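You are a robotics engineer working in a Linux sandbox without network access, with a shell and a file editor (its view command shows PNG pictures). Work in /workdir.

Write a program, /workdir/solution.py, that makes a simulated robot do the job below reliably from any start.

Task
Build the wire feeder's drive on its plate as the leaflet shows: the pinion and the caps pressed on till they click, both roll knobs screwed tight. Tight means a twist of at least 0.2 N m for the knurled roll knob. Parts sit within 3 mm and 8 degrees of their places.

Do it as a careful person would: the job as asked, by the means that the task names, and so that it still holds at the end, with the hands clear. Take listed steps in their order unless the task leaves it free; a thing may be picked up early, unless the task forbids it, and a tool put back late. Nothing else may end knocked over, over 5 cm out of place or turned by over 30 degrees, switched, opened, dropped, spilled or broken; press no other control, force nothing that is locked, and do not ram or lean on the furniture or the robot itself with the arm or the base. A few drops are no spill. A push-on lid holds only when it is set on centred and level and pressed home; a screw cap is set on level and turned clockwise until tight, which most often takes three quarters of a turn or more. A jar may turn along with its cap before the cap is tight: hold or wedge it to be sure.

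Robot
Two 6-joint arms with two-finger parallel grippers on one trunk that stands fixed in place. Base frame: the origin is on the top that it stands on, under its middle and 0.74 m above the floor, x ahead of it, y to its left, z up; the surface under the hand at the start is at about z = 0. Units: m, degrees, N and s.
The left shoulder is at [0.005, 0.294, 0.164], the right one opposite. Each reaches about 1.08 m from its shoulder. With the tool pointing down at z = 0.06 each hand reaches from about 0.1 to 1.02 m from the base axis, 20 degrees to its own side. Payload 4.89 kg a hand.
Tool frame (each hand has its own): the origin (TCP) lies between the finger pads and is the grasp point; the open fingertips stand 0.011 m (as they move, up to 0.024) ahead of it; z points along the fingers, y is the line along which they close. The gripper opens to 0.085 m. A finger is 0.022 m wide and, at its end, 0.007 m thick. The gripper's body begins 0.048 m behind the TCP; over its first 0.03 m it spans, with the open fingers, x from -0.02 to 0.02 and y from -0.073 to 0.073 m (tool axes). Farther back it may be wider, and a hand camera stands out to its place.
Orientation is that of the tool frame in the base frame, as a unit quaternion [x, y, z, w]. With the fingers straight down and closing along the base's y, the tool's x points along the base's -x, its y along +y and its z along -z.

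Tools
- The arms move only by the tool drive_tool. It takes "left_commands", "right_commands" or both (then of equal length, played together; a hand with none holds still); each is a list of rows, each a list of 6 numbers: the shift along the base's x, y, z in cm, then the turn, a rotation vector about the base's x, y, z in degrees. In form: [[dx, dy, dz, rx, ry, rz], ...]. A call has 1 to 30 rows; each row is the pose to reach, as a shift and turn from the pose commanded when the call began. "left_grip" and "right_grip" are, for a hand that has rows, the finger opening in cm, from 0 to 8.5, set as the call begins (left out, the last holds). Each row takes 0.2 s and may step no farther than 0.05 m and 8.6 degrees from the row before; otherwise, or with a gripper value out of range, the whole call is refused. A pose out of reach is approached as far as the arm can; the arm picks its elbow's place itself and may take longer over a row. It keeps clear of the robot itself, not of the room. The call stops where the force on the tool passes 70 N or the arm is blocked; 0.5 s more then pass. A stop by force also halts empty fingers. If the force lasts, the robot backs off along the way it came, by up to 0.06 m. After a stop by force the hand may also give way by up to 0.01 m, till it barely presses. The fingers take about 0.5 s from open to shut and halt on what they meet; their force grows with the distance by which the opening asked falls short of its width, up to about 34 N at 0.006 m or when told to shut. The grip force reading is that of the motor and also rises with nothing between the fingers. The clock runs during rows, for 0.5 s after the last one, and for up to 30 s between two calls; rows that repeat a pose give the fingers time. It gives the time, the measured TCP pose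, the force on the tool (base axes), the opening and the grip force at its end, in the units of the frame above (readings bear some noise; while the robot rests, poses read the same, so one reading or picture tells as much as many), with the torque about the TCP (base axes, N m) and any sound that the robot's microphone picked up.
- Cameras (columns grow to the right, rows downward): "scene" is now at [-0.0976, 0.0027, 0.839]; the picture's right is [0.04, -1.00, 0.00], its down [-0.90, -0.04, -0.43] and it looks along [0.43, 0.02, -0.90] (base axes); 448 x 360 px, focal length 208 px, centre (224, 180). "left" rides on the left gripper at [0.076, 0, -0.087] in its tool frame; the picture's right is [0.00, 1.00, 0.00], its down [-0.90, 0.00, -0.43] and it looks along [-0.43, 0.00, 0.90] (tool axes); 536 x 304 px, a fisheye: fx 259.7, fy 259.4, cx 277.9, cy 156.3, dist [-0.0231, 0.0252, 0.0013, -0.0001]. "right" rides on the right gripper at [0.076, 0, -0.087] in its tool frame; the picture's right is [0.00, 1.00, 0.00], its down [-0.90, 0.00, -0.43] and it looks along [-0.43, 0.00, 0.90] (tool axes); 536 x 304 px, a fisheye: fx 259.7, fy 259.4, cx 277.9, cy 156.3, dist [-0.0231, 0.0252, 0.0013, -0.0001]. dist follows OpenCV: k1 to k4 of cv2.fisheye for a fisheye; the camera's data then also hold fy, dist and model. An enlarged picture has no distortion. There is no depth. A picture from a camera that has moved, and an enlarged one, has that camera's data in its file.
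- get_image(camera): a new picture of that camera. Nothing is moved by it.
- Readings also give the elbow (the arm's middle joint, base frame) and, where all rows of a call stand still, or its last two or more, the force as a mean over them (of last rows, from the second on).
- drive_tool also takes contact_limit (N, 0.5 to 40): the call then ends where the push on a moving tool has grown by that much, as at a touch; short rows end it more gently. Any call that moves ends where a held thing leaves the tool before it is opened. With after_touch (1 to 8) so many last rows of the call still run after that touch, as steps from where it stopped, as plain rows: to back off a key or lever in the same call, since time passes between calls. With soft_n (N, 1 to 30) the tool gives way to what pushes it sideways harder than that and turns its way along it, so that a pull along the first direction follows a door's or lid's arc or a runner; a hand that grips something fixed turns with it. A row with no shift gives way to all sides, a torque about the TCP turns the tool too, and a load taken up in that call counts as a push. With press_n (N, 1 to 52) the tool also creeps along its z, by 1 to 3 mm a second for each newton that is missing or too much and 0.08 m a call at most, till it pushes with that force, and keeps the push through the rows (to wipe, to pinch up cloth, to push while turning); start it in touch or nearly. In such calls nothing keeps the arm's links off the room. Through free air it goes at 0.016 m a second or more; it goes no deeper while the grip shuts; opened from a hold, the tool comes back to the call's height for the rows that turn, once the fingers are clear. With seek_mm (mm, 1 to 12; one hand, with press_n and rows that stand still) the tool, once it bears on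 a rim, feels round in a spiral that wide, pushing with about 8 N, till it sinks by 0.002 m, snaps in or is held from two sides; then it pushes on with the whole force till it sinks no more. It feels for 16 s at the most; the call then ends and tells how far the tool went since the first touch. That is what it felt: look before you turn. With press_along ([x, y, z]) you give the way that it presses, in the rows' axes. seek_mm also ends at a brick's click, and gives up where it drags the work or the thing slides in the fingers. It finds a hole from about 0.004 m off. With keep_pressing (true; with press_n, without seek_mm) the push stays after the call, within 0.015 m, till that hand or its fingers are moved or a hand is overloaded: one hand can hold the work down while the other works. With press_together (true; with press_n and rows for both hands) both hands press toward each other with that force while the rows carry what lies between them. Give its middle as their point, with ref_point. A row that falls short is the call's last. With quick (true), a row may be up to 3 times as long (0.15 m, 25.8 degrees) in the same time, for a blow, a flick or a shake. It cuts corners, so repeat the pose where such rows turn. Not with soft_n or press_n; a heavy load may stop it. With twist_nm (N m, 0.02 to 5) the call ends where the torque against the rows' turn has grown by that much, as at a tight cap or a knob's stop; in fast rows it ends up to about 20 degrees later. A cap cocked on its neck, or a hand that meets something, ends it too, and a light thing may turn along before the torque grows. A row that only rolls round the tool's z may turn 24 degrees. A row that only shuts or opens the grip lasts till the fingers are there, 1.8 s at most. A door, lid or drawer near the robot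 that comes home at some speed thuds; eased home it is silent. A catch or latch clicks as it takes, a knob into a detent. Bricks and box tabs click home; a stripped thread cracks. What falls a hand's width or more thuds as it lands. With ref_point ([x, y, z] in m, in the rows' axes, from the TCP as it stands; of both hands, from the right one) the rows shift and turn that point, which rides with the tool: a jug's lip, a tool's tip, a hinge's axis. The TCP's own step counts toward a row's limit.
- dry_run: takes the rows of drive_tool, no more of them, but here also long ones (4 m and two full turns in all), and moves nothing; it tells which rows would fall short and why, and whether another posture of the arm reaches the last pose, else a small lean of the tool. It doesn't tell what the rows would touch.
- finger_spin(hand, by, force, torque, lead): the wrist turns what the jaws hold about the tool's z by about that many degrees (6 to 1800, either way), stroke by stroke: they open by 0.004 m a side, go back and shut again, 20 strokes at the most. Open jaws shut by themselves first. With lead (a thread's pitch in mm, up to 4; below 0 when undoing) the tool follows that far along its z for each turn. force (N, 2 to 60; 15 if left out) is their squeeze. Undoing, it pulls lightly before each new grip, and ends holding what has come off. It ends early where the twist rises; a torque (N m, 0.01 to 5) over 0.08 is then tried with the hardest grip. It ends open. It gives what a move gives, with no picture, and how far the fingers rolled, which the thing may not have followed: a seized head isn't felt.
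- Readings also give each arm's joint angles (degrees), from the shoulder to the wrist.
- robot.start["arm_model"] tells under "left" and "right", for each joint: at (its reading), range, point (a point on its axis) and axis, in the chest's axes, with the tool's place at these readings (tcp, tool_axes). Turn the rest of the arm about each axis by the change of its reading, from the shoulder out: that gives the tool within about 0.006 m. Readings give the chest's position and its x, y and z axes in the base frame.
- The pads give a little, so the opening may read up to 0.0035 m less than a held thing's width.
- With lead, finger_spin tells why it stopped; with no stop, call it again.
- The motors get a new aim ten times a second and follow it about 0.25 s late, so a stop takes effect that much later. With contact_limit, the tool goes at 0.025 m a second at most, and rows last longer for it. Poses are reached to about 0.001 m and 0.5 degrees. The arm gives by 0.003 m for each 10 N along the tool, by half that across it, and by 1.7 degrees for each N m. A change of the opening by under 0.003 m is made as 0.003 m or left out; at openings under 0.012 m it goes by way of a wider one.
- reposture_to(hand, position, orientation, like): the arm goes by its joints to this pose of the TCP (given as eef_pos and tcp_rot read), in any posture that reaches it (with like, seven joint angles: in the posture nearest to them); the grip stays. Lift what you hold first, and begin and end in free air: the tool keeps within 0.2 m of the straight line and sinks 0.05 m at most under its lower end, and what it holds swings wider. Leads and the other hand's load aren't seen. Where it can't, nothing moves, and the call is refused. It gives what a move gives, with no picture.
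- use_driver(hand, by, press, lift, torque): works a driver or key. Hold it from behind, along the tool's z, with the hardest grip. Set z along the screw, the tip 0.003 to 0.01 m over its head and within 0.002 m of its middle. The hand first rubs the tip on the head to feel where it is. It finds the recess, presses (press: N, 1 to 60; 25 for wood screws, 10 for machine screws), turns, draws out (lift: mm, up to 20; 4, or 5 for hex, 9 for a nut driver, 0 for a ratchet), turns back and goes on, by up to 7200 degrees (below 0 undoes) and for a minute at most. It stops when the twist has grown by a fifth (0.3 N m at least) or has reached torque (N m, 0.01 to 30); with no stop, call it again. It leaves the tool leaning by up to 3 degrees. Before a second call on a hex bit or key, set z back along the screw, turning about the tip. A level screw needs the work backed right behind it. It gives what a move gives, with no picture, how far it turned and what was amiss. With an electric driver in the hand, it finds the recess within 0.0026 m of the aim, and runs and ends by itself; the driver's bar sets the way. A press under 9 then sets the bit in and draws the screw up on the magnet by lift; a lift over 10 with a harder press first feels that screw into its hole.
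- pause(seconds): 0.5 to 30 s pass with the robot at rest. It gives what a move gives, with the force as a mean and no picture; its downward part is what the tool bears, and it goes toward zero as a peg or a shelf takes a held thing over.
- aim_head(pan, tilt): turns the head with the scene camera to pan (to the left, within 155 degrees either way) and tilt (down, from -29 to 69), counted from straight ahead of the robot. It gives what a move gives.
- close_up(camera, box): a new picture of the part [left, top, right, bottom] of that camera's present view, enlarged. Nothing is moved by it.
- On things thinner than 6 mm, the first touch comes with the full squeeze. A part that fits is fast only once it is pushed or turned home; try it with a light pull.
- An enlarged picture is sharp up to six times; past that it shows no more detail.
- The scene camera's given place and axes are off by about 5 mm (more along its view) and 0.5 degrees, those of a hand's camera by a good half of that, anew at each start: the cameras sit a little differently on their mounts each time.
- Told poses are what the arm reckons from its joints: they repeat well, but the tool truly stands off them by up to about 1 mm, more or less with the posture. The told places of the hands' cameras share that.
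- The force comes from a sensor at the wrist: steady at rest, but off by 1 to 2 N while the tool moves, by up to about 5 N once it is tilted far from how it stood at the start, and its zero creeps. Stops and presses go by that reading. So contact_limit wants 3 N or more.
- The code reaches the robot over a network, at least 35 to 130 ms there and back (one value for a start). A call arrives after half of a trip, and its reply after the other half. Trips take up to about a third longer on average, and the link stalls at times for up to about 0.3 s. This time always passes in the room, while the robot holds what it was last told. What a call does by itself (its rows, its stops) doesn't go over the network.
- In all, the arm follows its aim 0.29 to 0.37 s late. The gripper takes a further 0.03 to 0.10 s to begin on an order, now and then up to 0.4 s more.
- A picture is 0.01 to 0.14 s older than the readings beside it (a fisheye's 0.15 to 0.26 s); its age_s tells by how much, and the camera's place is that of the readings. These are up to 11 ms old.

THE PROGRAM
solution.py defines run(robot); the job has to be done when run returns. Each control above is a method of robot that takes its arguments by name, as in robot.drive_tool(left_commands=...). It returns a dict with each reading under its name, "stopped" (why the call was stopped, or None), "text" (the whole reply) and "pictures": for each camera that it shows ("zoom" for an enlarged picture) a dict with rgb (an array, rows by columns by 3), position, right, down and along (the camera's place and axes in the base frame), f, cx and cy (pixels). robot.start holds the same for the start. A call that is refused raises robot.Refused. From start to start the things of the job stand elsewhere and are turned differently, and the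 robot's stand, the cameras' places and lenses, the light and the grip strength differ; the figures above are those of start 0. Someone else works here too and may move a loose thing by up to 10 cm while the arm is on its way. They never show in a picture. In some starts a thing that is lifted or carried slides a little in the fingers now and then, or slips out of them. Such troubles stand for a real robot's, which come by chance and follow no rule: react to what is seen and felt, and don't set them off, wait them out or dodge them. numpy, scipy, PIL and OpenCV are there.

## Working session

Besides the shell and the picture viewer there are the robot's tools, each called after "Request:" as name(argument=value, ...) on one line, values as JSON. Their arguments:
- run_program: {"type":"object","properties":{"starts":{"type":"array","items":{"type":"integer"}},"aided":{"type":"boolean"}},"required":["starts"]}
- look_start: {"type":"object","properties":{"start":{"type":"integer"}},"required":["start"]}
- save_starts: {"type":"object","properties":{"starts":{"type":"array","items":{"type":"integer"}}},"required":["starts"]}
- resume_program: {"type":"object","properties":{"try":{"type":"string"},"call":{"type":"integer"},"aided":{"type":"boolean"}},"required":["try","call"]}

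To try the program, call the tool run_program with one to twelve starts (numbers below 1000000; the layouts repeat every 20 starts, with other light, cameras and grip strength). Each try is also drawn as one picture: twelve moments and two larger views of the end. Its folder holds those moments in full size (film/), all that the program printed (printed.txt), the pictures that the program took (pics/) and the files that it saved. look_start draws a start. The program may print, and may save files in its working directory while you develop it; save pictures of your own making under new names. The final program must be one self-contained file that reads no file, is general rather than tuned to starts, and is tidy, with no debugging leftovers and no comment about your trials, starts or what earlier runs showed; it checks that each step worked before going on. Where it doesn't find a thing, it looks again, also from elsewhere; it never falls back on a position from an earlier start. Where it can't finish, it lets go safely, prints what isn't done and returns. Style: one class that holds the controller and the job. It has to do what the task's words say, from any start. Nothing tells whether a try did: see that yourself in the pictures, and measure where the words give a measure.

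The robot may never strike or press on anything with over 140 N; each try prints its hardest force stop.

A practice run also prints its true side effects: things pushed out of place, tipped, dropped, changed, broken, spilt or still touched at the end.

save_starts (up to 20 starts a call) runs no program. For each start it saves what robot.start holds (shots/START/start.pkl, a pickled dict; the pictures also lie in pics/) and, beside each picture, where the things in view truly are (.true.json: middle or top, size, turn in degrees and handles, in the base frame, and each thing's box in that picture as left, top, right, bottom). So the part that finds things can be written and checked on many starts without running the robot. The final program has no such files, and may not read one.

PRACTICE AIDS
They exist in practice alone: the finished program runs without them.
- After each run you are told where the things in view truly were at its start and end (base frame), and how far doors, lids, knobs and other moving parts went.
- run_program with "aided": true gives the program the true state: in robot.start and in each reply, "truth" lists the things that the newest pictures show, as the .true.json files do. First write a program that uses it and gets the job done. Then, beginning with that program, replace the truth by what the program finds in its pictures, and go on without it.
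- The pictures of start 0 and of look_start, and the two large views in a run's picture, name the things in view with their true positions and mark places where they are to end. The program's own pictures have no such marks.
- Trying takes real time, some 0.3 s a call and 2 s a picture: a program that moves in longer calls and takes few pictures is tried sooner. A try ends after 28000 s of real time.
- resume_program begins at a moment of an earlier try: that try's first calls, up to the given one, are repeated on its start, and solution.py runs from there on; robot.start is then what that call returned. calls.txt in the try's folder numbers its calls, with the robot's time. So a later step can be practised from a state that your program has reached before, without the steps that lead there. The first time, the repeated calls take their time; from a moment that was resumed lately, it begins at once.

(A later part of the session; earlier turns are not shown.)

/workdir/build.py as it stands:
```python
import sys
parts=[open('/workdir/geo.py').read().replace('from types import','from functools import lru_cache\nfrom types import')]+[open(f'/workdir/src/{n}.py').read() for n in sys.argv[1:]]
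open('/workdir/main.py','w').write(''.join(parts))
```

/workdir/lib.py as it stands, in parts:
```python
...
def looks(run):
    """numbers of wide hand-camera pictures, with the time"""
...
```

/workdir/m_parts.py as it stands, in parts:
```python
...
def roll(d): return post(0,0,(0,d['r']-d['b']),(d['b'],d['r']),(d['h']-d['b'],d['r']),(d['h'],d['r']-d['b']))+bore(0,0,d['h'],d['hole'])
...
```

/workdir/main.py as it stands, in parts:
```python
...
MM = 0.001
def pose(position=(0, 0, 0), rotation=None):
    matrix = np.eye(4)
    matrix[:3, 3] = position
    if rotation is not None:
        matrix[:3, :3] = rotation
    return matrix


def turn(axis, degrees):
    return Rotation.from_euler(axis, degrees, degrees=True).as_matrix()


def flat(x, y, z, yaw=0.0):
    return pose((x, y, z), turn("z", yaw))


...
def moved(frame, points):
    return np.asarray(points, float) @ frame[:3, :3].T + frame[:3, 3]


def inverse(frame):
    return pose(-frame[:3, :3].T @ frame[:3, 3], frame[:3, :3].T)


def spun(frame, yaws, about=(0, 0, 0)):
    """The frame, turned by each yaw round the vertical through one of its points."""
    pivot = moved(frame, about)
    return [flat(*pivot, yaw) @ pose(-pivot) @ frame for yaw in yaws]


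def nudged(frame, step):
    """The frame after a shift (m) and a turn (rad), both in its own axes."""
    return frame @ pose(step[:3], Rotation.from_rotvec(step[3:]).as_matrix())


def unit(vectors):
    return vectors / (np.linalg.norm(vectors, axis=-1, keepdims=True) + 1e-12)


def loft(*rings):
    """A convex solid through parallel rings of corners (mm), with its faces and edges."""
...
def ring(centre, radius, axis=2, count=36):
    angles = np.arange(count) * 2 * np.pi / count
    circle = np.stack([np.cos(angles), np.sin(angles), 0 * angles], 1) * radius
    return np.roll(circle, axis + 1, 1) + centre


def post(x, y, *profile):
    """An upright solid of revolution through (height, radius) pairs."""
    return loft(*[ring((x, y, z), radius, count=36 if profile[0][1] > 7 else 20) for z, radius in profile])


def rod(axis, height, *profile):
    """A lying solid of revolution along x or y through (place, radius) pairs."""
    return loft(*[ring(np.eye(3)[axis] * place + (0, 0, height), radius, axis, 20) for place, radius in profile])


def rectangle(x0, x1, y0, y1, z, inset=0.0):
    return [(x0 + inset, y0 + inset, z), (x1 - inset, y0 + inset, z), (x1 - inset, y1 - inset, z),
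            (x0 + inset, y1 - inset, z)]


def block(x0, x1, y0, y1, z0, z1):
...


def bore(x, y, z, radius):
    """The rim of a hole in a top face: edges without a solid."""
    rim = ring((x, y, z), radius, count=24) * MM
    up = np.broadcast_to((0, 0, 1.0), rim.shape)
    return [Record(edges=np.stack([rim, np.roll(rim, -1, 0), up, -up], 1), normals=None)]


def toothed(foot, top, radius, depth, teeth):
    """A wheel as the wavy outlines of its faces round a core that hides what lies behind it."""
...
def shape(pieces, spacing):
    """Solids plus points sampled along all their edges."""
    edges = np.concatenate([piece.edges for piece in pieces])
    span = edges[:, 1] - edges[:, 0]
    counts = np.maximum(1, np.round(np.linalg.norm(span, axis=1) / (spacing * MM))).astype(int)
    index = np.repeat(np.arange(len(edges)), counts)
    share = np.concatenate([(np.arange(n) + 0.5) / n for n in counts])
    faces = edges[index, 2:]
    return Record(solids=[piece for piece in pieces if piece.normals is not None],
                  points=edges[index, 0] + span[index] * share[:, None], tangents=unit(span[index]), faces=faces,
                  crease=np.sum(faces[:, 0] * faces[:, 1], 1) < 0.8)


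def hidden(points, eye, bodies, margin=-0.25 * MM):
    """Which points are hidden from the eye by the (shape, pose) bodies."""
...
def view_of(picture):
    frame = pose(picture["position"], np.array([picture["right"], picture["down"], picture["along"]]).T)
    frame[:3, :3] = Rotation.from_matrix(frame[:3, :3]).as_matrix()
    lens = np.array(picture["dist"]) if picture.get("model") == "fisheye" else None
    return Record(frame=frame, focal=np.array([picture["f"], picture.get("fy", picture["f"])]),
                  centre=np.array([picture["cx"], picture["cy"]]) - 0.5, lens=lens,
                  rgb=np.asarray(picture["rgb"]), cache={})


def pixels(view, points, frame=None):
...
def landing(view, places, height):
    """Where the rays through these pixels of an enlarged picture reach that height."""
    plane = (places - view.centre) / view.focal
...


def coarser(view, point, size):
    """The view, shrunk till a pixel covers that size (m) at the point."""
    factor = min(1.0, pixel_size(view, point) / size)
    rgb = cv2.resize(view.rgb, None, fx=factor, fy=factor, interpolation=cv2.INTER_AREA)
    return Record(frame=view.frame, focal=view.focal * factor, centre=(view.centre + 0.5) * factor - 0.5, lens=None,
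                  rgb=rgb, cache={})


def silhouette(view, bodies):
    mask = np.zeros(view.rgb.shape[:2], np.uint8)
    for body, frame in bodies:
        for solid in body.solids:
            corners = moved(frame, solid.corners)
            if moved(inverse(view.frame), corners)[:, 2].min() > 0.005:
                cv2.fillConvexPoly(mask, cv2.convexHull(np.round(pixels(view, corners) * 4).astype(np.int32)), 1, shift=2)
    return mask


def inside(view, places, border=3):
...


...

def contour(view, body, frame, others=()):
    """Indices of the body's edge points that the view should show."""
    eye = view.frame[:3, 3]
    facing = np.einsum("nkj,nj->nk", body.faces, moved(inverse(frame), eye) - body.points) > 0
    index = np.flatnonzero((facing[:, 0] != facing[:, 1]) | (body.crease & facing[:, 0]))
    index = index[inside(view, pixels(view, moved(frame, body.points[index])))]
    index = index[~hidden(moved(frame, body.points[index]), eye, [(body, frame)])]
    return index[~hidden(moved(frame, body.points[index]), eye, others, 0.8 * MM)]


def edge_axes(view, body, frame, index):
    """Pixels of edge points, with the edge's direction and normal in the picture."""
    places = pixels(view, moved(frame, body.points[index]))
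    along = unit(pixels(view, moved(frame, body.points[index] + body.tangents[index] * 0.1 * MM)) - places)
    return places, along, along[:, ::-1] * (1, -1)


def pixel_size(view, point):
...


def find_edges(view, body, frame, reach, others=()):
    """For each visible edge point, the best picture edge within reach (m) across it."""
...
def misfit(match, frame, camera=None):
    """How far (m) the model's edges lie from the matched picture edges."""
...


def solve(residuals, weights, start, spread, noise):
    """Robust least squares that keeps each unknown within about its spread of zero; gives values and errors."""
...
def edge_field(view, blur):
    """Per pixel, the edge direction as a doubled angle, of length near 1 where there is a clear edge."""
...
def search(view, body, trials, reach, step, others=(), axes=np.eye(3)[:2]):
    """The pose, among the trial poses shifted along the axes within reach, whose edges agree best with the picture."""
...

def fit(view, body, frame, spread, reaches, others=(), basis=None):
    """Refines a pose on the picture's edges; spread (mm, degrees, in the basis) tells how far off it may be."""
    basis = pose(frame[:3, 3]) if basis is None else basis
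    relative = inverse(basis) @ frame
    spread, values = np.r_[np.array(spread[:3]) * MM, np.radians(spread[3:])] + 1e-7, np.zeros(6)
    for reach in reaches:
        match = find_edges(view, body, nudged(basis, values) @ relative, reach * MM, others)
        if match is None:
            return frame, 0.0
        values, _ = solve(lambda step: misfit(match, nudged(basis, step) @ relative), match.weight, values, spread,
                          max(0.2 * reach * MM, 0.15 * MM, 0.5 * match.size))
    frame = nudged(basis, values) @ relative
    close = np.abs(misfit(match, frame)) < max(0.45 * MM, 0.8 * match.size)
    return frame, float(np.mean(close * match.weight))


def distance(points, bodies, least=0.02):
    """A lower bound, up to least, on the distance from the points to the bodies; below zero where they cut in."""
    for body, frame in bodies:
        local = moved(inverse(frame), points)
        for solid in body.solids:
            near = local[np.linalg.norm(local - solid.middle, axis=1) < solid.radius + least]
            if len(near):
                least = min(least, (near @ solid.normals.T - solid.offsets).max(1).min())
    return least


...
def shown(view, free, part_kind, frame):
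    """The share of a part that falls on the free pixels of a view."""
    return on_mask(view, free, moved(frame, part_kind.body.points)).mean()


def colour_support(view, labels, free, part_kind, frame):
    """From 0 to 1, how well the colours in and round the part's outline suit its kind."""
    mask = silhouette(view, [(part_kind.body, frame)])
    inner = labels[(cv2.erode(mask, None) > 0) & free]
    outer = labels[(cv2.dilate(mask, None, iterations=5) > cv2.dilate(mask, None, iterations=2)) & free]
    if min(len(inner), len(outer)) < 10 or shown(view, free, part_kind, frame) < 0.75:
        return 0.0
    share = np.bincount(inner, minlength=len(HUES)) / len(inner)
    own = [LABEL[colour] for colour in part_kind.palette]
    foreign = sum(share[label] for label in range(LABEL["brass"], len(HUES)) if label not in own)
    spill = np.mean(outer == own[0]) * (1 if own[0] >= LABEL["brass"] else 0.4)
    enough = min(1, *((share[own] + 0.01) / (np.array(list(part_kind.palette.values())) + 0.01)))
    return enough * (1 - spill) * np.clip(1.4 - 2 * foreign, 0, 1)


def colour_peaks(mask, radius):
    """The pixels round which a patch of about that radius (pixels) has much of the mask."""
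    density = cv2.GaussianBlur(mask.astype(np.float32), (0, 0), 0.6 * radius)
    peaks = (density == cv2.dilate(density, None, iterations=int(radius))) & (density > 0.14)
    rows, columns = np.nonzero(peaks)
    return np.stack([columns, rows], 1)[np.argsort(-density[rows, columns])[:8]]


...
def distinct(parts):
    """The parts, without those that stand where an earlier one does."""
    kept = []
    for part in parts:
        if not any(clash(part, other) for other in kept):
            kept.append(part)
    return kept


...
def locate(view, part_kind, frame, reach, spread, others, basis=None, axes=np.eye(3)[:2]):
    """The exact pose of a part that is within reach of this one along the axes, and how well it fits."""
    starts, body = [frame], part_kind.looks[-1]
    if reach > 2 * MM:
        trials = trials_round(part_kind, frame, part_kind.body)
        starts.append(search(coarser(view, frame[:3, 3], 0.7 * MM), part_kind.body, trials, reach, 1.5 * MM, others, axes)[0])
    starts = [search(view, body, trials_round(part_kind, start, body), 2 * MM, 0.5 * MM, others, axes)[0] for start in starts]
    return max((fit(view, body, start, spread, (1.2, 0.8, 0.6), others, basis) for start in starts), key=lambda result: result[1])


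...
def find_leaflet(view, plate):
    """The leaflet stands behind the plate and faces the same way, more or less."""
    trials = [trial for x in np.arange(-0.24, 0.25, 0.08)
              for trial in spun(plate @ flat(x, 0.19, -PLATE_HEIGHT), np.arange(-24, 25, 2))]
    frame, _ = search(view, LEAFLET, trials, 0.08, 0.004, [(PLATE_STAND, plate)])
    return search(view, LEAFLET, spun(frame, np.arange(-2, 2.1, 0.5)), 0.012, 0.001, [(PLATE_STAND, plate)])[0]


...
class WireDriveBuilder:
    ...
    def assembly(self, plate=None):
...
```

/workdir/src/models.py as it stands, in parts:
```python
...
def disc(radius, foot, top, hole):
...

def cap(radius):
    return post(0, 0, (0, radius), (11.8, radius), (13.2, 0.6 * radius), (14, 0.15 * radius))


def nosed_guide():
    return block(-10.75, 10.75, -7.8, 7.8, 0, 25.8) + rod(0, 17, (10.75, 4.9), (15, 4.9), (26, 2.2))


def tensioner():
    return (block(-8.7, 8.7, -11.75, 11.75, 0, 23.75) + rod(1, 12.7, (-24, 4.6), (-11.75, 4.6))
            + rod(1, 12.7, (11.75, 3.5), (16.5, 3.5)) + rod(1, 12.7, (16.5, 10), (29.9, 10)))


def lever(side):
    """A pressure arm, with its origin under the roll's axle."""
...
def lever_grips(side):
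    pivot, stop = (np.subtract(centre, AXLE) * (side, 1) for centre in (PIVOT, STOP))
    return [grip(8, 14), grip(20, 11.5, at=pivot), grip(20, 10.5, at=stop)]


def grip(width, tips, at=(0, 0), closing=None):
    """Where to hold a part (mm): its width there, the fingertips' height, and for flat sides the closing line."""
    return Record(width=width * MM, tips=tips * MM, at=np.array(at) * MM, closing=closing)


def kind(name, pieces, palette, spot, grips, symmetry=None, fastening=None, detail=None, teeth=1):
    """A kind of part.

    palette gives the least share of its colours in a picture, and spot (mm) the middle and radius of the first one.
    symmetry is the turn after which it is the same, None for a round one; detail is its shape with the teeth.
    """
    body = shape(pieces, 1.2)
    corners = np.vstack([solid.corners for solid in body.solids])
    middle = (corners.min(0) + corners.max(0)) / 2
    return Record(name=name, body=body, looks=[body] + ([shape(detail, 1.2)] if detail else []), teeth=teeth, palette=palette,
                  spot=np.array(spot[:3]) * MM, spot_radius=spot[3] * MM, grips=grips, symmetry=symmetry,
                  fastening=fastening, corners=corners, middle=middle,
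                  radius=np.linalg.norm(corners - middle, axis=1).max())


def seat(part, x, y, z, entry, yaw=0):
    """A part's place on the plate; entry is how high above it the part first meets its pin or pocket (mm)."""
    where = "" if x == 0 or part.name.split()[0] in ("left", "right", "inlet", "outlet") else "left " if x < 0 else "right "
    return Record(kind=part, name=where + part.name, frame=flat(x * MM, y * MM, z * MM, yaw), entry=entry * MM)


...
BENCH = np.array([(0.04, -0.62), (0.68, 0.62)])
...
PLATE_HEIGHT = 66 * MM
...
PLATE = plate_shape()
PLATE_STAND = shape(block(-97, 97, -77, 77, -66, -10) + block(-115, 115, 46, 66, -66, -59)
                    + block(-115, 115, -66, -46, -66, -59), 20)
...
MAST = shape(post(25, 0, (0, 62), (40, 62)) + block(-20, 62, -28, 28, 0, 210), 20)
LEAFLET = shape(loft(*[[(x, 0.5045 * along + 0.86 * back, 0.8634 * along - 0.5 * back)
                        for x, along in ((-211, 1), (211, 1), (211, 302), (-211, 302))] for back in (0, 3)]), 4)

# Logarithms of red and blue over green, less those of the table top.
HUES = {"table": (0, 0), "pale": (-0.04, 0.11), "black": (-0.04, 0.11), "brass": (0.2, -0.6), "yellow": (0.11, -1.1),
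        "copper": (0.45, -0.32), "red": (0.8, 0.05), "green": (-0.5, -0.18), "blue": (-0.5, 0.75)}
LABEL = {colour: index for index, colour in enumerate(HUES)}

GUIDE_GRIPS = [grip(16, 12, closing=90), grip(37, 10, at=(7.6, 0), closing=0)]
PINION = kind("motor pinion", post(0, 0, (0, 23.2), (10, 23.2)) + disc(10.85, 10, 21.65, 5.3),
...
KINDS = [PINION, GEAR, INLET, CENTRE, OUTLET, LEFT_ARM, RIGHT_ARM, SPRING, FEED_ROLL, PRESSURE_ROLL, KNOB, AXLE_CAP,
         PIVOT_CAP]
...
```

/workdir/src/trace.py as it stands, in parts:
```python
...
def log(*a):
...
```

```bash
cd /workdir && mkdir -p old && cp -r geo.py src main.py old/ && python - <<'EOF'
import re
s=open('geo.py').read()
s=s.replace('''def bore(x, y, z, radius):
    """The rim of a hole in a top face: edges without a solid."""
    rim = ring((x, y, z), radius, count=24) * MM
    up = np.broadcast_to((0, 0, 1.0), rim.shape)
    return [Record(edges=np.stack([rim, np.roll(rim, -1, 0), up, -up], 1), normals=None)]
''','''def bores(radius, *centres, axis=2):
    """The rims of holes: edges without a solid."""
    rims = [ring(centre, radius, axis, 24) * MM for centre in centres]
    out = np.broadcast_to(np.eye(3)[axis], rims[0].shape)
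    return [Record(edges=np.stack([rim, np.roll(rim, -1, 0), out, -out], 1), normals=None) for rim in rims]
''')
s=s.replace('''    counts = np.maximum(1, np.round(np.linalg.norm(span, axis=1) / (spacing * MM))).astype(int)
''','''    lengths = np.linalg.norm(span, axis=1) / (spacing * MM)
    counts = np.maximum(1, np.round(lengths)).astype(int)
''')
s=s.replace('''                  crease=np.sum(faces[:, 0] * faces[:, 1], 1) < 0.8)''','''                  lengths=(lengths / counts)[index], crease=np.sum(faces[:, 0] * faces[:, 1], 1) < 0.8)''')
s=s.replace('''rgb=np.asarray(picture["rgb"]), cache={})''','''rgb=np.asarray(picture["rgb"]), robot=[], cache={})''')
s=s.replace('''                  rgb=rgb, cache={})''','''                  rgb=rgb, robot=view.robot, cache={})''')
a=s.index('def contour('); b=s.index('def edge_axes(')
s=s[:a]+'''def contour(view, body, frame, others=()):
    """Indices of the body's edge points that the view should show, evenly spread in the picture."""
    eye = view.frame[:3, 3]
    sight = unit(moved(inverse(frame), eye) - body.points)
    facing = np.einsum("nkj,nj->nk", body.faces, sight) > 0
    index = np.flatnonzero((facing[:, 0] != facing[:, 1]) | (body.crease & facing[:, 0]))
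    lengths = body.lengths[index] * np.sqrt(1.001 - np.sum(body.tangents[index] * sight[index], 1) ** 2)
    index = index[np.diff(np.floor(np.cumsum(lengths)), prepend=0) > 0]
    index = index[inside(view, pixels(view, moved(frame, body.points[index])))]
    index = index[~hidden(moved(frame, body.points[index]), eye, [(body, frame)])]
    return index[~hidden(moved(frame, body.points[index]), eye, [*others, *view.robot], 0.8 * MM)]


'''+s[b:]
a=s.index('def fit('); b=s.index('def distance(')
s=s[:a]+'''def fit(views, body, frame, spread, reaches, others=(), basis=None):
    """Refines a pose on the pictures' edges; spread (mm, degrees, in the basis) tells how far off it may be."""
    basis = pose(frame[:3, 3]) if basis is None else basis
    relative = inverse(basis) @ frame
    spread, values = np.r_[np.array(spread[:3]) * MM, np.radians(spread[3:])] + 1e-7, np.zeros(6)

    def residuals(step):
        return np.concatenate([misfit(match, nudged(basis, step) @ relative) for match in matches])

    for reach in reaches:
        matches = [find_edges(view, body, nudged(basis, values) @ relative, reach * MM, others) for view in views]
        if not all(matches):
            return frame, 0.0
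        weights, size = np.concatenate([match.weight for match in matches]), matches[0].size
        values, _ = solve(residuals, weights, values, spread, max(0.2 * reach * MM, 0.15 * MM, 0.5 * size))
    close = np.abs(residuals(values)) < max(0.45 * MM, 0.8 * size)
    return nudged(basis, values) @ relative, float(np.mean(close * weights))


'''+s[b:]
open('geo.py','w').write(s)
EOF
grep -n "bore(" src/*.py; grep -n "def solve" -A14 geo.py | head -20
```

```text
src/models.py:32:    return post(0, 0, (foot, radius), (top, radius)) + bore(0, 0, top, hole)
src/models.py:54:        pieces += post(*end, (0, 9.9), (top, 9.9)) + bore(*end, top, hole)
src/models.py:148:            detail=toothed(0, 10, 19.7, 1.8, 30) + bore(0, 0, 10, 5.27), teeth=30)
src/models.py:161:            detail=post(0, 0, (0, 8.6), (4.5, 8.6)) + toothed(4.5, 17.8, 13.05, 1.2, 12) + bore(0, 0, 17.8, 4.27))
263:def solve(residuals, weights, start, spread, noise):
264-    """Robust least squares that keeps each unknown within about its spread of zero; gives values and errors."""
265-    values, spread = np.array(start, float), np.asarray(spread, float)
266-    base = residuals(values)
267-    slopes = np.stack([(residuals(values + 1e-6 * row) - base) / 1e-6 for row in np.eye(len(values))], 1) * spread
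268-    change = np.zeros(len(values))
269-    for widen in (4, 3, 2, 1.5, 1, 1, 1, 1):
270-        error = base + slopes @ change
271-        gain = weights / (1 + (error / (noise * widen)) ** 2) ** 2 / (4 * noise) ** 2
272-        normal = slopes.T @ (slopes * gain[:, None]) + np.eye(len(values))
273-        change -= np.linalg.solve(normal, slopes.T @ (gain * error) + values / spread + change)
274-    return values + change * spread, np.sqrt(np.diag(np.linalg.inv(normal))) * spread
275-
276-
277-def edge_field(view, blur):
```

```bash
cd /workdir && rm -f tmp/a.png; R=runs/017_start2; python sheet.py $R/o017_*.jpg $R/o041_*.jpg $R/o042_*.jpg $R/o043_*.jpg $R/o045_*.jpg $R/o033_*.jpg $R/o049_*.jpg $R/o057_*.jpg $R/o075_*.jpg -c 3 -s 0.95
```

```text
(no output)
```

View /workdir/tmp/a.png

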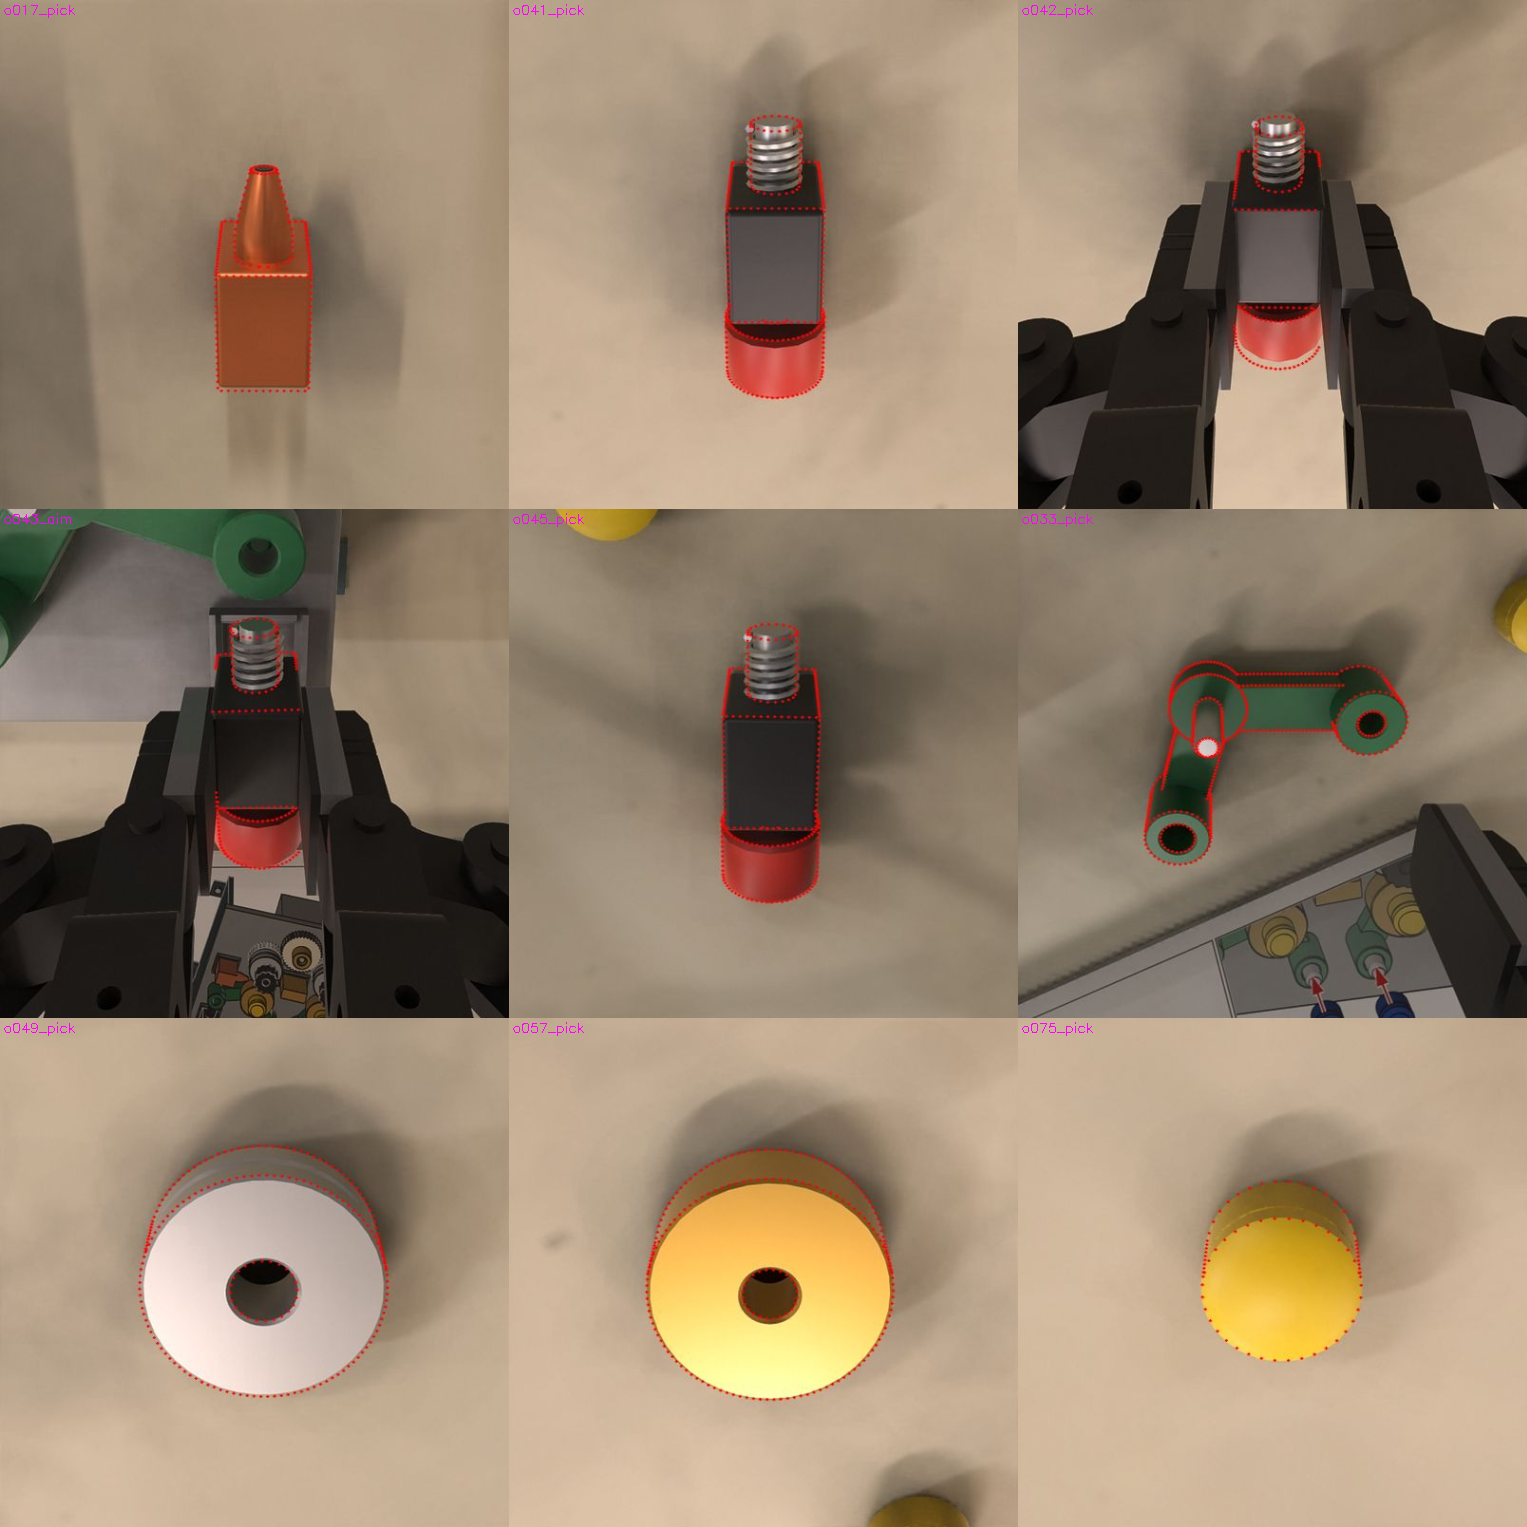

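```bash
cd /workdir && python - <<'EOF'
s=open('src/models.py').read()
def rep(a,b,n=1):
    global s
    assert s.count(a)>=1,a
    s=s.replace(a,b)
rep('''+ bore(0, 0, top, hole)''','''+ bores(hole, (0, 0, top), (0, 0, foot))''')
rep('''def cap(radius):
    return post(0, 0, (0, radius), (11.8, radius), (13.2, 0.6 * radius), (14, 0.15 * radius))''','''def cap(radius, hole):
    return post(0, 0, (0, radius), (11.8, radius), (13.2, 0.6 * radius), (14, 0.15 * radius)) + bores(hole, (0, 0, 0))''')
rep('''    return block(-10.75, 10.75, -7.8, 7.8, 0, 25.8) + rod(0, 17, (10.75, 4.9), (15, 4.9), (26, 2.2))''',
'''    return (block(-10.75, 10.75, -7.8, 7.8, 0, 25.8) + rod(0, 17, (10.75, 4.9), (15, 4.9), (26, 2.2))
            + bores(1.5, (-10.75, 0, 17), axis=0))''')
rep('''rod(1, 12.7, (16.5, 10), (29.9, 10)))''','''rod(1, 12.7, (17.2, 10), (29.2, 10)))''')
rep('''bore(*end, top, hole)''','''bores(hole, (*end, top), (*end, 0))''')
rep('''    return [grip(8, 14), grip(20, 11.5, at=pivot), grip(20, 10.5, at=stop)]


def grip(width, tips, at=(0, 0), closing=None):
    """Where to hold a part (mm): its width there, the fingertips' height, and for flat sides the closing line."""
    return Record(width=width * MM, tips=tips * MM, at=np.array(at) * MM, closing=closing)
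''','''    return [grip(8, 14, (0, 0, 22)), grip(20, 11.5, (*pivot, 15)), grip(20, 10.5, (*stop, 13))]


def grip(width, tips, centre, closing=None):
    """Where to hold a part (mm): its width there, the fingertips' height, and for flat sides the closing line."""
    return Record(width=width * MM, tips=np.r_[centre[:2], tips] * MM, centre=np.array(centre) * MM, closing=closing)


def attitudes(step, symmetry, steepest):
    """Ways in which a fallen part may lie, about step degrees apart, whatever its yaw."""
    return [turn("y", tilt) @ turn("z", roll) for tilt in np.linspace(0, steepest, round(90 / step) * steepest // 90 + 1)
            for roll in np.arange(0, symmetry or 1, 90 / max(0.25, round(90 * np.sin(np.radians(tilt)) / step)))]
''')
a=s.index('def kind('); b=s.index('def seat(')
s=s[:a]+'''def kind(name, pieces, palette, spot, grips, symmetry=None, fastening=None, detail=None, teeth=1, two_faced=False):
    """A kind of part.

    palette gives the least share of its colours in a picture, and spot (mm) the middle and radius of the first one.
    symmetry is the turn after which it is the same, None for a round one; detail is its shape with the teeth.
    """
    body = shape(pieces, 1.2)
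    corners = np.vstack([solid.corners for solid in body.solids])
    middle = (corners.min(0) + corners.max(0)) / 2
    radius = np.linalg.norm(corners - middle, axis=1).max()
    step = min(18, 0.7 / radius)
    return Record(name=name, body=body, looks=[body] + ([shape(detail, 1.2)] if detail else []), teeth=teeth,
                  palette=palette, spot=np.array(spot[:3]) * MM, spot_radius=spot[3] * MM, grips=grips,
                  symmetry=symmetry, fastening=fastening, corners=corners, middle=middle, radius=radius, step=step,
                  attitudes=attitudes(step, symmetry, 90 if two_faced else 180))


'''+s[b:]
a=s.index('LEAFLET = '); b=s.index('# Logarithms')
s=s[:a]+'''LEAFLET = shape(loft(*[[(x, 0.5045 * along + 0.86 * back, 0.8634 * along - 0.5 * back)
                        for x, along in ((-211, 1), (211, 1), (211, 302), (-211, 302))] for back in (0, 3)]), 4)
LEAFLET_STAND = shape(loft(rectangle(-211, 211, 0, 300, 0), rectangle(-211, 211, 152, 300, 261)), 100)

'''+s[b:]
a=s.index('GUIDE_GRIPS = '); b=s.index('KINDS = ')
s=s[:a]+'''GUIDE_GRIPS = [grip(16, 12, (0, 0, 15), 90), grip(37, 10, (7.6, 0, 15), 0)]
HUB = post(0, 0, (10, 10.85), (21.65, 10.85)) + bores(5.3, (0, 0, 21.65), (0, 0, 0))
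NECK = post(0, 0, (0, 8.6), (4.5, 8.6)) + bores(4.27, (0, 0, 17.8), (0, 0, 0))
PINION = kind("motor pinion", post(0, 0, (0, 23.2), (10, 23.2)) + HUB, {"brass": 0.08, "pale": 0}, (0, 0, 18, 10),
              [grip(22, 11.5, (0, 0, 17)), grip(47, 2.5, (0, 0, 5))], fastening="press",
              detail=toothed(0, 10, 23.2, 1.8, 36) + HUB, teeth=36)
GEAR = kind("roll gear", disc(19.7, 0, 10, 5.27), {"black": 0.6}, (0, 0, 7, 19), [grip(39, 2.5, (0, 0, 5))],
            detail=toothed(0, 10, 19.7, 1.8, 30) + bores(5.27, (0, 0, 10), (0, 0, 0)), teeth=30, two_faced=True)
INLET = kind("inlet guide", nosed_guide(), {"pale": 0.6}, (2, 0, 14, 11), GUIDE_GRIPS, 360)
CENTRE = kind("centre guide", block(-13.6, 13.6, -5.8, 5.8, 0, 26.7) + bores(1.5, (-13.6, 0, 17), (13.6, 0, 17), axis=0),
              {"brass": 0.4}, (0, 0, 13, 10), [grip(12, 13, (0, 0, 15), 90), grip(28, 13, (0, 0, 15), 0)], 180)
OUTLET = kind("outlet guide", nosed_guide(), {"copper": 0.5}, (2, 0, 14, 11), GUIDE_GRIPS, 360)
LEFT_ARM = kind("left pressure arm", lever(-1), {"green": 0.5}, (-7, 14, 8, 24), lever_grips(-1), 360)
RIGHT_ARM = kind("right pressure arm", lever(1), {"green": 0.5}, (7, 14, 8, 24), lever_grips(1), 360)
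SPRING = kind("spring tensioner", tensioner(), {"red": 0.12, "black": 0.2}, (0, 23, 13, 8),
              [grip(18, 9, (0, 0, 13), 0), grip(54, 6, (0, 3, 12.7), 90), grip(20, 6, (0, 23, 12.7), 0)], 360)
FEED_ROLL = kind("feed roll", disc(19.25, 0.4, 13.55, 5.27), {"pale": 0.6}, (0, 0, 10, 19),
                 [grip(38.5, 4, (0, 0, 7))], two_faced=True)
PRESSURE_ROLL = kind("pressure roll", disc(19, 0.3, 13.55, 4.27), {"brass": 0.25}, (0, 0, 8, 19),
                     [grip(38, 5.5, (0, 0, 7))], two_faced=True)
KNOB = kind("roll knob", post(0, 0, (4.5, 13.1), (17.8, 13.1)) + NECK, {"black": 0.6}, (0, 0, 12, 13),
            [grip(27, 6.5, (0, 0, 11))], fastening="screw", detail=toothed(4.5, 17.8, 13.05, 1.2, 12) + NECK, teeth=12)
AXLE_CAP = kind("axle cap", cap(9.87, 4.3), {"yellow": 0.2, "brass": 0}, (0, 0, 8, 10), [grip(20, 2.5, (0, 0, 6))],
                fastening="press")
PIVOT_CAP = kind("pivot cap", cap(8.4, 5.2), {"blue": 0.5}, (0, 0, 8, 8), [grip(17, 2.5, (0, 0, 6))], fastening="press")
'''+s[b:]
open('src/models.py','w').write(s)
EOF
cat > src/vision.py <<'EOF'


def colour_labels(view, bench):
    """For each pixel, the colour of HUES that it is nearest to, taking the bulk of the bench's pixels as table."""
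    light = cv2.GaussianBlur(np.log(view.rgb.astype(np.float32) + 8), (0, 0), 0.8)
    light -= np.median(light[bench], 0)
    hue = light[..., (0, 2)] - light[..., 1:2]
    labels = np.linalg.norm(hue[..., None, :] - list(HUES.values()), axis=-1).argmin(-1)
    labels[(labels <= LABEL["pale"]) & (light.mean(2) < np.where(labels == LABEL["pale"], -0.45, -0.9))] = LABEL["black"]
    return labels


def grown(mask, by):
    return cv2.dilate(mask.astype(np.uint8), None, iterations=int(by)) > 0


def on_mask(view, mask, points):
    places = pixels(view, points)
    within = inside(view, places)
    columns, rows = np.round(places * within[:, None]).astype(int).T
    return within & mask[rows, columns]


def shown(view, free, part_kind, frame):
    """The share of a part that falls on the free pixels of a view."""
    return on_mask(view, free, moved(frame, part_kind.body.points)).mean()


def colour_support(view, labels, free, part_kind, frame):
    """From 0 to 1, how well the colours in and round the part's outline suit its kind."""
    mask = silhouette(view, [(part_kind.body, frame)])
    inner, outer = labels[~grown(~mask, 1) & free], labels[grown(mask, 5) & ~grown(mask, 2) & free]
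    if min(len(inner), len(outer)) < 10 or shown(view, free, part_kind, frame) < 0.75:
        return 0.0
    share = np.bincount(inner, minlength=len(HUES)) / len(inner)
    own = [LABEL[colour] for colour in part_kind.palette]
    foreign = sum(share[label] for label in range(LABEL["brass"], len(HUES)) if label not in own)
    spill = np.mean(outer == own[0]) * (1 if own[0] >= LABEL["brass"] else 0.4)
    enough = min(1, *((share[own] + 0.01) / (np.array(list(part_kind.palette.values())) + 0.01)))
    return enough * (1 - spill) * np.clip(1.4 - 2 * foreign, 0, 1)


def peaks(mask, radius):
    """The pixels round which a patch of about that radius (pixels) has much of the mask."""
    density = cv2.GaussianBlur(mask.astype(np.float32), (0, 0), 0.6 * radius)
    rows, columns = np.nonzero((density == cv2.dilate(density, None, iterations=int(radius))) & (density > 0.14))
    return np.stack([columns, rows], 1)[np.argsort(-density[rows, columns])[:8]]


def middle_of(part):
    return moved(part.frame, part.kind.middle)


def standing(part):
    """Whether a part stands on the bench the right way up."""
    return part.frame[2, 2] > np.cos(np.radians(9)) and abs(part.frame[2, 3]) < 0.004


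def clash(part, other):
    gap = np.linalg.norm(middle_of(part) - middle_of(other))
    if gap > part.kind.radius + other.kind.radius:
        return False
    return (gap < (0.024 if part.kind is other.kind else 0.012)
            or distance(moved(part.frame, part.kind.body.points), [(other.kind.body, other.frame)]) < -2.5 * MM)


def distinct(parts):
    """The parts, without those that stand where an earlier one does."""
    kept = []
    for part in parts:
        if not any(clash(part, other) for other in kept):
            kept.append(part)
    return kept


def trials_round(part_kind, frame, body, play):
    """Turns of a part that a fine search has to try: within its play (degrees) either way, or across one tooth."""
    if part_kind.symmetry:
        return spun(frame, np.arange(-(play // 2), play // 2 + 1) * 2, part_kind.middle)
    return [frame @ flat(0, 0, 0, step * 72 / part_kind.teeth) for step in range(1 if body is part_kind.body else 5)]


def snapped(view, part_kind, frame, reach, play, others):
    """The pose near this one at which a part agrees best with the picture's edges, and how well it does."""
    return max((search(view, body, trials_round(part_kind, frame, body, play), reach, 0.0007, others)
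                for body in part_kind.looks), key=lambda result: result[1])


def bench_pixels(view):
    """The pixels of an enlarged picture that look toward the bench, past the robot."""
    ground = landing(view, np.moveaxis(np.indices(view.rgb.shape[:2])[::-1], 0, -1), 0)
    on_bench = np.all((ground[..., :2] > BENCH[0]) & (ground[..., :2] < BENCH[1]), -1)
    return on_bench & ~grown(silhouette(view, view.robot), 1)


def sharp_pixels(view):
    return np.linalg.norm(edge_field(view, 1.0), axis=2) > 0.6


def spot_standing(view, labels, free, screens):
    """Guesses at the parts that stand on the bench."""
    size = pixel_size(view, landing(view, view.centre, 0))
    busy = free & grown(sharp_pixels(view), 0.007 / size)
    for part_kind in KINDS:
        halves = np.array_split(np.arange(0, part_kind.symmetry or 1, min(15, 0.36 / part_kind.radius)),
                                4 if part_kind.symmetry else 1)
        for place in peaks(busy & (labels == LABEL[next(iter(part_kind.palette))]), part_kind.spot_radius / size):
            start = pose(landing(view, place, part_kind.spot[2]) - part_kind.spot)
            rough = [search(view, part_kind.body, spun(start, yaws, part_kind.spot), 0.004 + 0.6 * part_kind.spot_radius,
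                            0.002, screens) for yaws in halves]
            for frame, score in rough:
                if score > max(0.15, 0.75 * max(score for _, score in rough)):
                    frame, score = snapped(view, part_kind, frame, 0.002, 6, screens)
                    yield Record(kind=part_kind, frame=frame,
                                 score=score * colour_support(view, labels, free, part_kind, frame))


def spot_fallen(view, labels, free, assembly, part_kind):
    """Guesses at parts of one kind that lie in any way, on the bench or on the assembly."""
    size, middle = pixel_size(view, landing(view, view.centre, 0)), part_kind.middle
    outlines = np.zeros_like(free)
    for body, frame in assembly:
        columns, rows = np.round(pixels(view, moved(frame, body.points[contour(view, body, frame)]))).astype(int).T
        outlines[rows, columns] = True
    outlines, raised = grown(outlines, 2), silhouette(view, assembly)
    own = np.isin(labels, [LABEL[colour] for colour in part_kind.palette])
    unexplained = free & own & grown(sharp_pixels(view) & ~outlines & grown(own, 1), 0.003 / size)
    for place in peaks(unexplained, 0.8 * part_kind.radius / size)[:5]:
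        centre = landing(view, place, 0.012 + raised[place[1], place[0]] * (PLATE_HEIGHT + 0.008))
        rough = [search(view, part_kind.body,
                        spun(pose(centre, attitude) @ pose(-middle), np.arange(0, 360, part_kind.step), middle),
                        0.004 + 0.45 * part_kind.radius, 0.0025) for attitude in part_kind.attitudes]
        for frame, _ in sorted(rough, key=lambda result: -result[1])[:10]:
            frame, _ = fit([view], part_kind.body, frame, (3, 3, 3, 8, 8, 8), (4, 3, 2, 1.5), (), pose(moved(frame, middle)))
            frame, score = snapped(view, part_kind, frame, 0.0007, 0, ())
            if score > 0.2:
                edges = moved(frame, part_kind.body.points[contour(view, part_kind.body, frame)])
                support = (colour_support(view, labels, free, part_kind, frame)
                           * min(1.0, 3 * on_mask(view, ~outlines, edges).mean()))
                yield Record(kind=part_kind, frame=frame, score=score * support, support=support)


def triangulate(views, guess, obstacles):
    """Makes a guess from the first view fit the second one too, which gives its range."""
    part_kind, ray = guess.kind, unit(middle_of(guess) - views[0].frame[:3, 3])
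    frame, _ = search(views[1], part_kind.body, [guess.frame], 0.035, 0.0015, obstacles, ray[None])
    frame, _ = fit(views, part_kind.body, frame, (3, 3, 3, 6, 6, 6), (3, 2, 1.2, 0.8), (), pose(moved(frame, part_kind.middle)))
    score = np.mean([snapped(view, part_kind, frame, 0.0007, 0, obstacles)[1] for view in views])
    cuts_in = distance(moved(frame, part_kind.body.points), obstacles) < -3 * MM
    return Record(kind=part_kind, frame=frame, score=0.0 if cuts_in else score * guess.support)


def locate(view, part_kind, frame, reach, spread, others=(), basis=None, axes=np.eye(3)[:2]):
    """The exact pose of a part that is within reach of this one along the axes, and how well it fits."""
    starts, body, play = [frame], part_kind.looks[-1], 1.5 * spread[5]
    if reach > 2 * MM:
        starts.append(search(coarser(view, frame[:3, 3], 0.7 * MM), part_kind.body,
                             trials_round(part_kind, frame, part_kind.body, play), reach, 1.5 * MM, others, axes)[0])
    starts = [search(view, body, trials_round(part_kind, start, body, play), 2 * MM, 0.5 * MM, others, axes)[0]
              for start in starts]
    return max((fit([view], body, start, spread, (1.2, 0.8, 0.6), others, basis) for start in starts),
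               key=lambda result: result[1])


def find_plate(view, reach):
    trials = spun(flat(0.33, 0, PLATE_HEIGHT, -90), np.arange(-36, 37, 3))
    frame, _ = search(view, PLATE, trials, reach, 2 * pixel_size(view, trials[0][:3, 3]))
    frame, _ = search(view, PLATE, spun(frame, np.arange(-3, 3.1)), 0.008, 0.001)
    return fit([view], PLATE, frame, (5, 5, 0, 0, 0, 2), (3, 2, 2))


def find_leaflet(view, plate):
    """The leaflet stands behind the plate and faces the same way, more or less."""
    trials = [trial for x in np.arange(-0.24, 0.25, 0.08)
              for trial in spun(plate @ flat(x, 0.19, -PLATE_HEIGHT), np.arange(-24, 25, 2))]
    frame, _ = search(view, LEAFLET, trials, 0.08, 0.004, [(PLATE_STAND, plate)])
    return search(view, LEAFLET, spun(frame, np.arange(-2, 2.1, 0.5)), 0.012, 0.001, [(PLATE_STAND, plate)])[0]
EOF
sed -i 's/mask = np.zeros(view.rgb.shape\[:2\], np.uint8)/mask = np.zeros(view.rgb.shape[:2], np.uint8)/' geo.py; python - <<'EOF'
s=open('/workdir/geo.py').read()
a='''shift=2)
    return mask
'''
assert a in s
s=s.replace(a,'''shift=2)
    return mask > 0
''')
open('/workdir/geo.py','w').write(s)
EOF
python build.py models vision && python -c "
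from main import *
for k in KINDS: print(k.name,round(k.radius,3),round(k.step,1),len(k.attitudes),len(k.body.points))"
```

```text
motor pinion 0.026 18 11 1056
roll gear 0.02 18 6 552
inlet guide 0.024 18 134 556
centre guide 0.02 18 68 268
outlet guide 0.024 18 134 556
left pressure arm 0.049 14.4 186 2800
right pressure arm 0.049 14.4 186 2800
spring tensioner 0.029 18 134 896
feed roll 0.02 18 6 660
pressure roll 0.02 18 6 660
roll knob 0.016 18 11 804
axle cap 0.012 18 11 780
pivot cap 0.011 18 11 744
```

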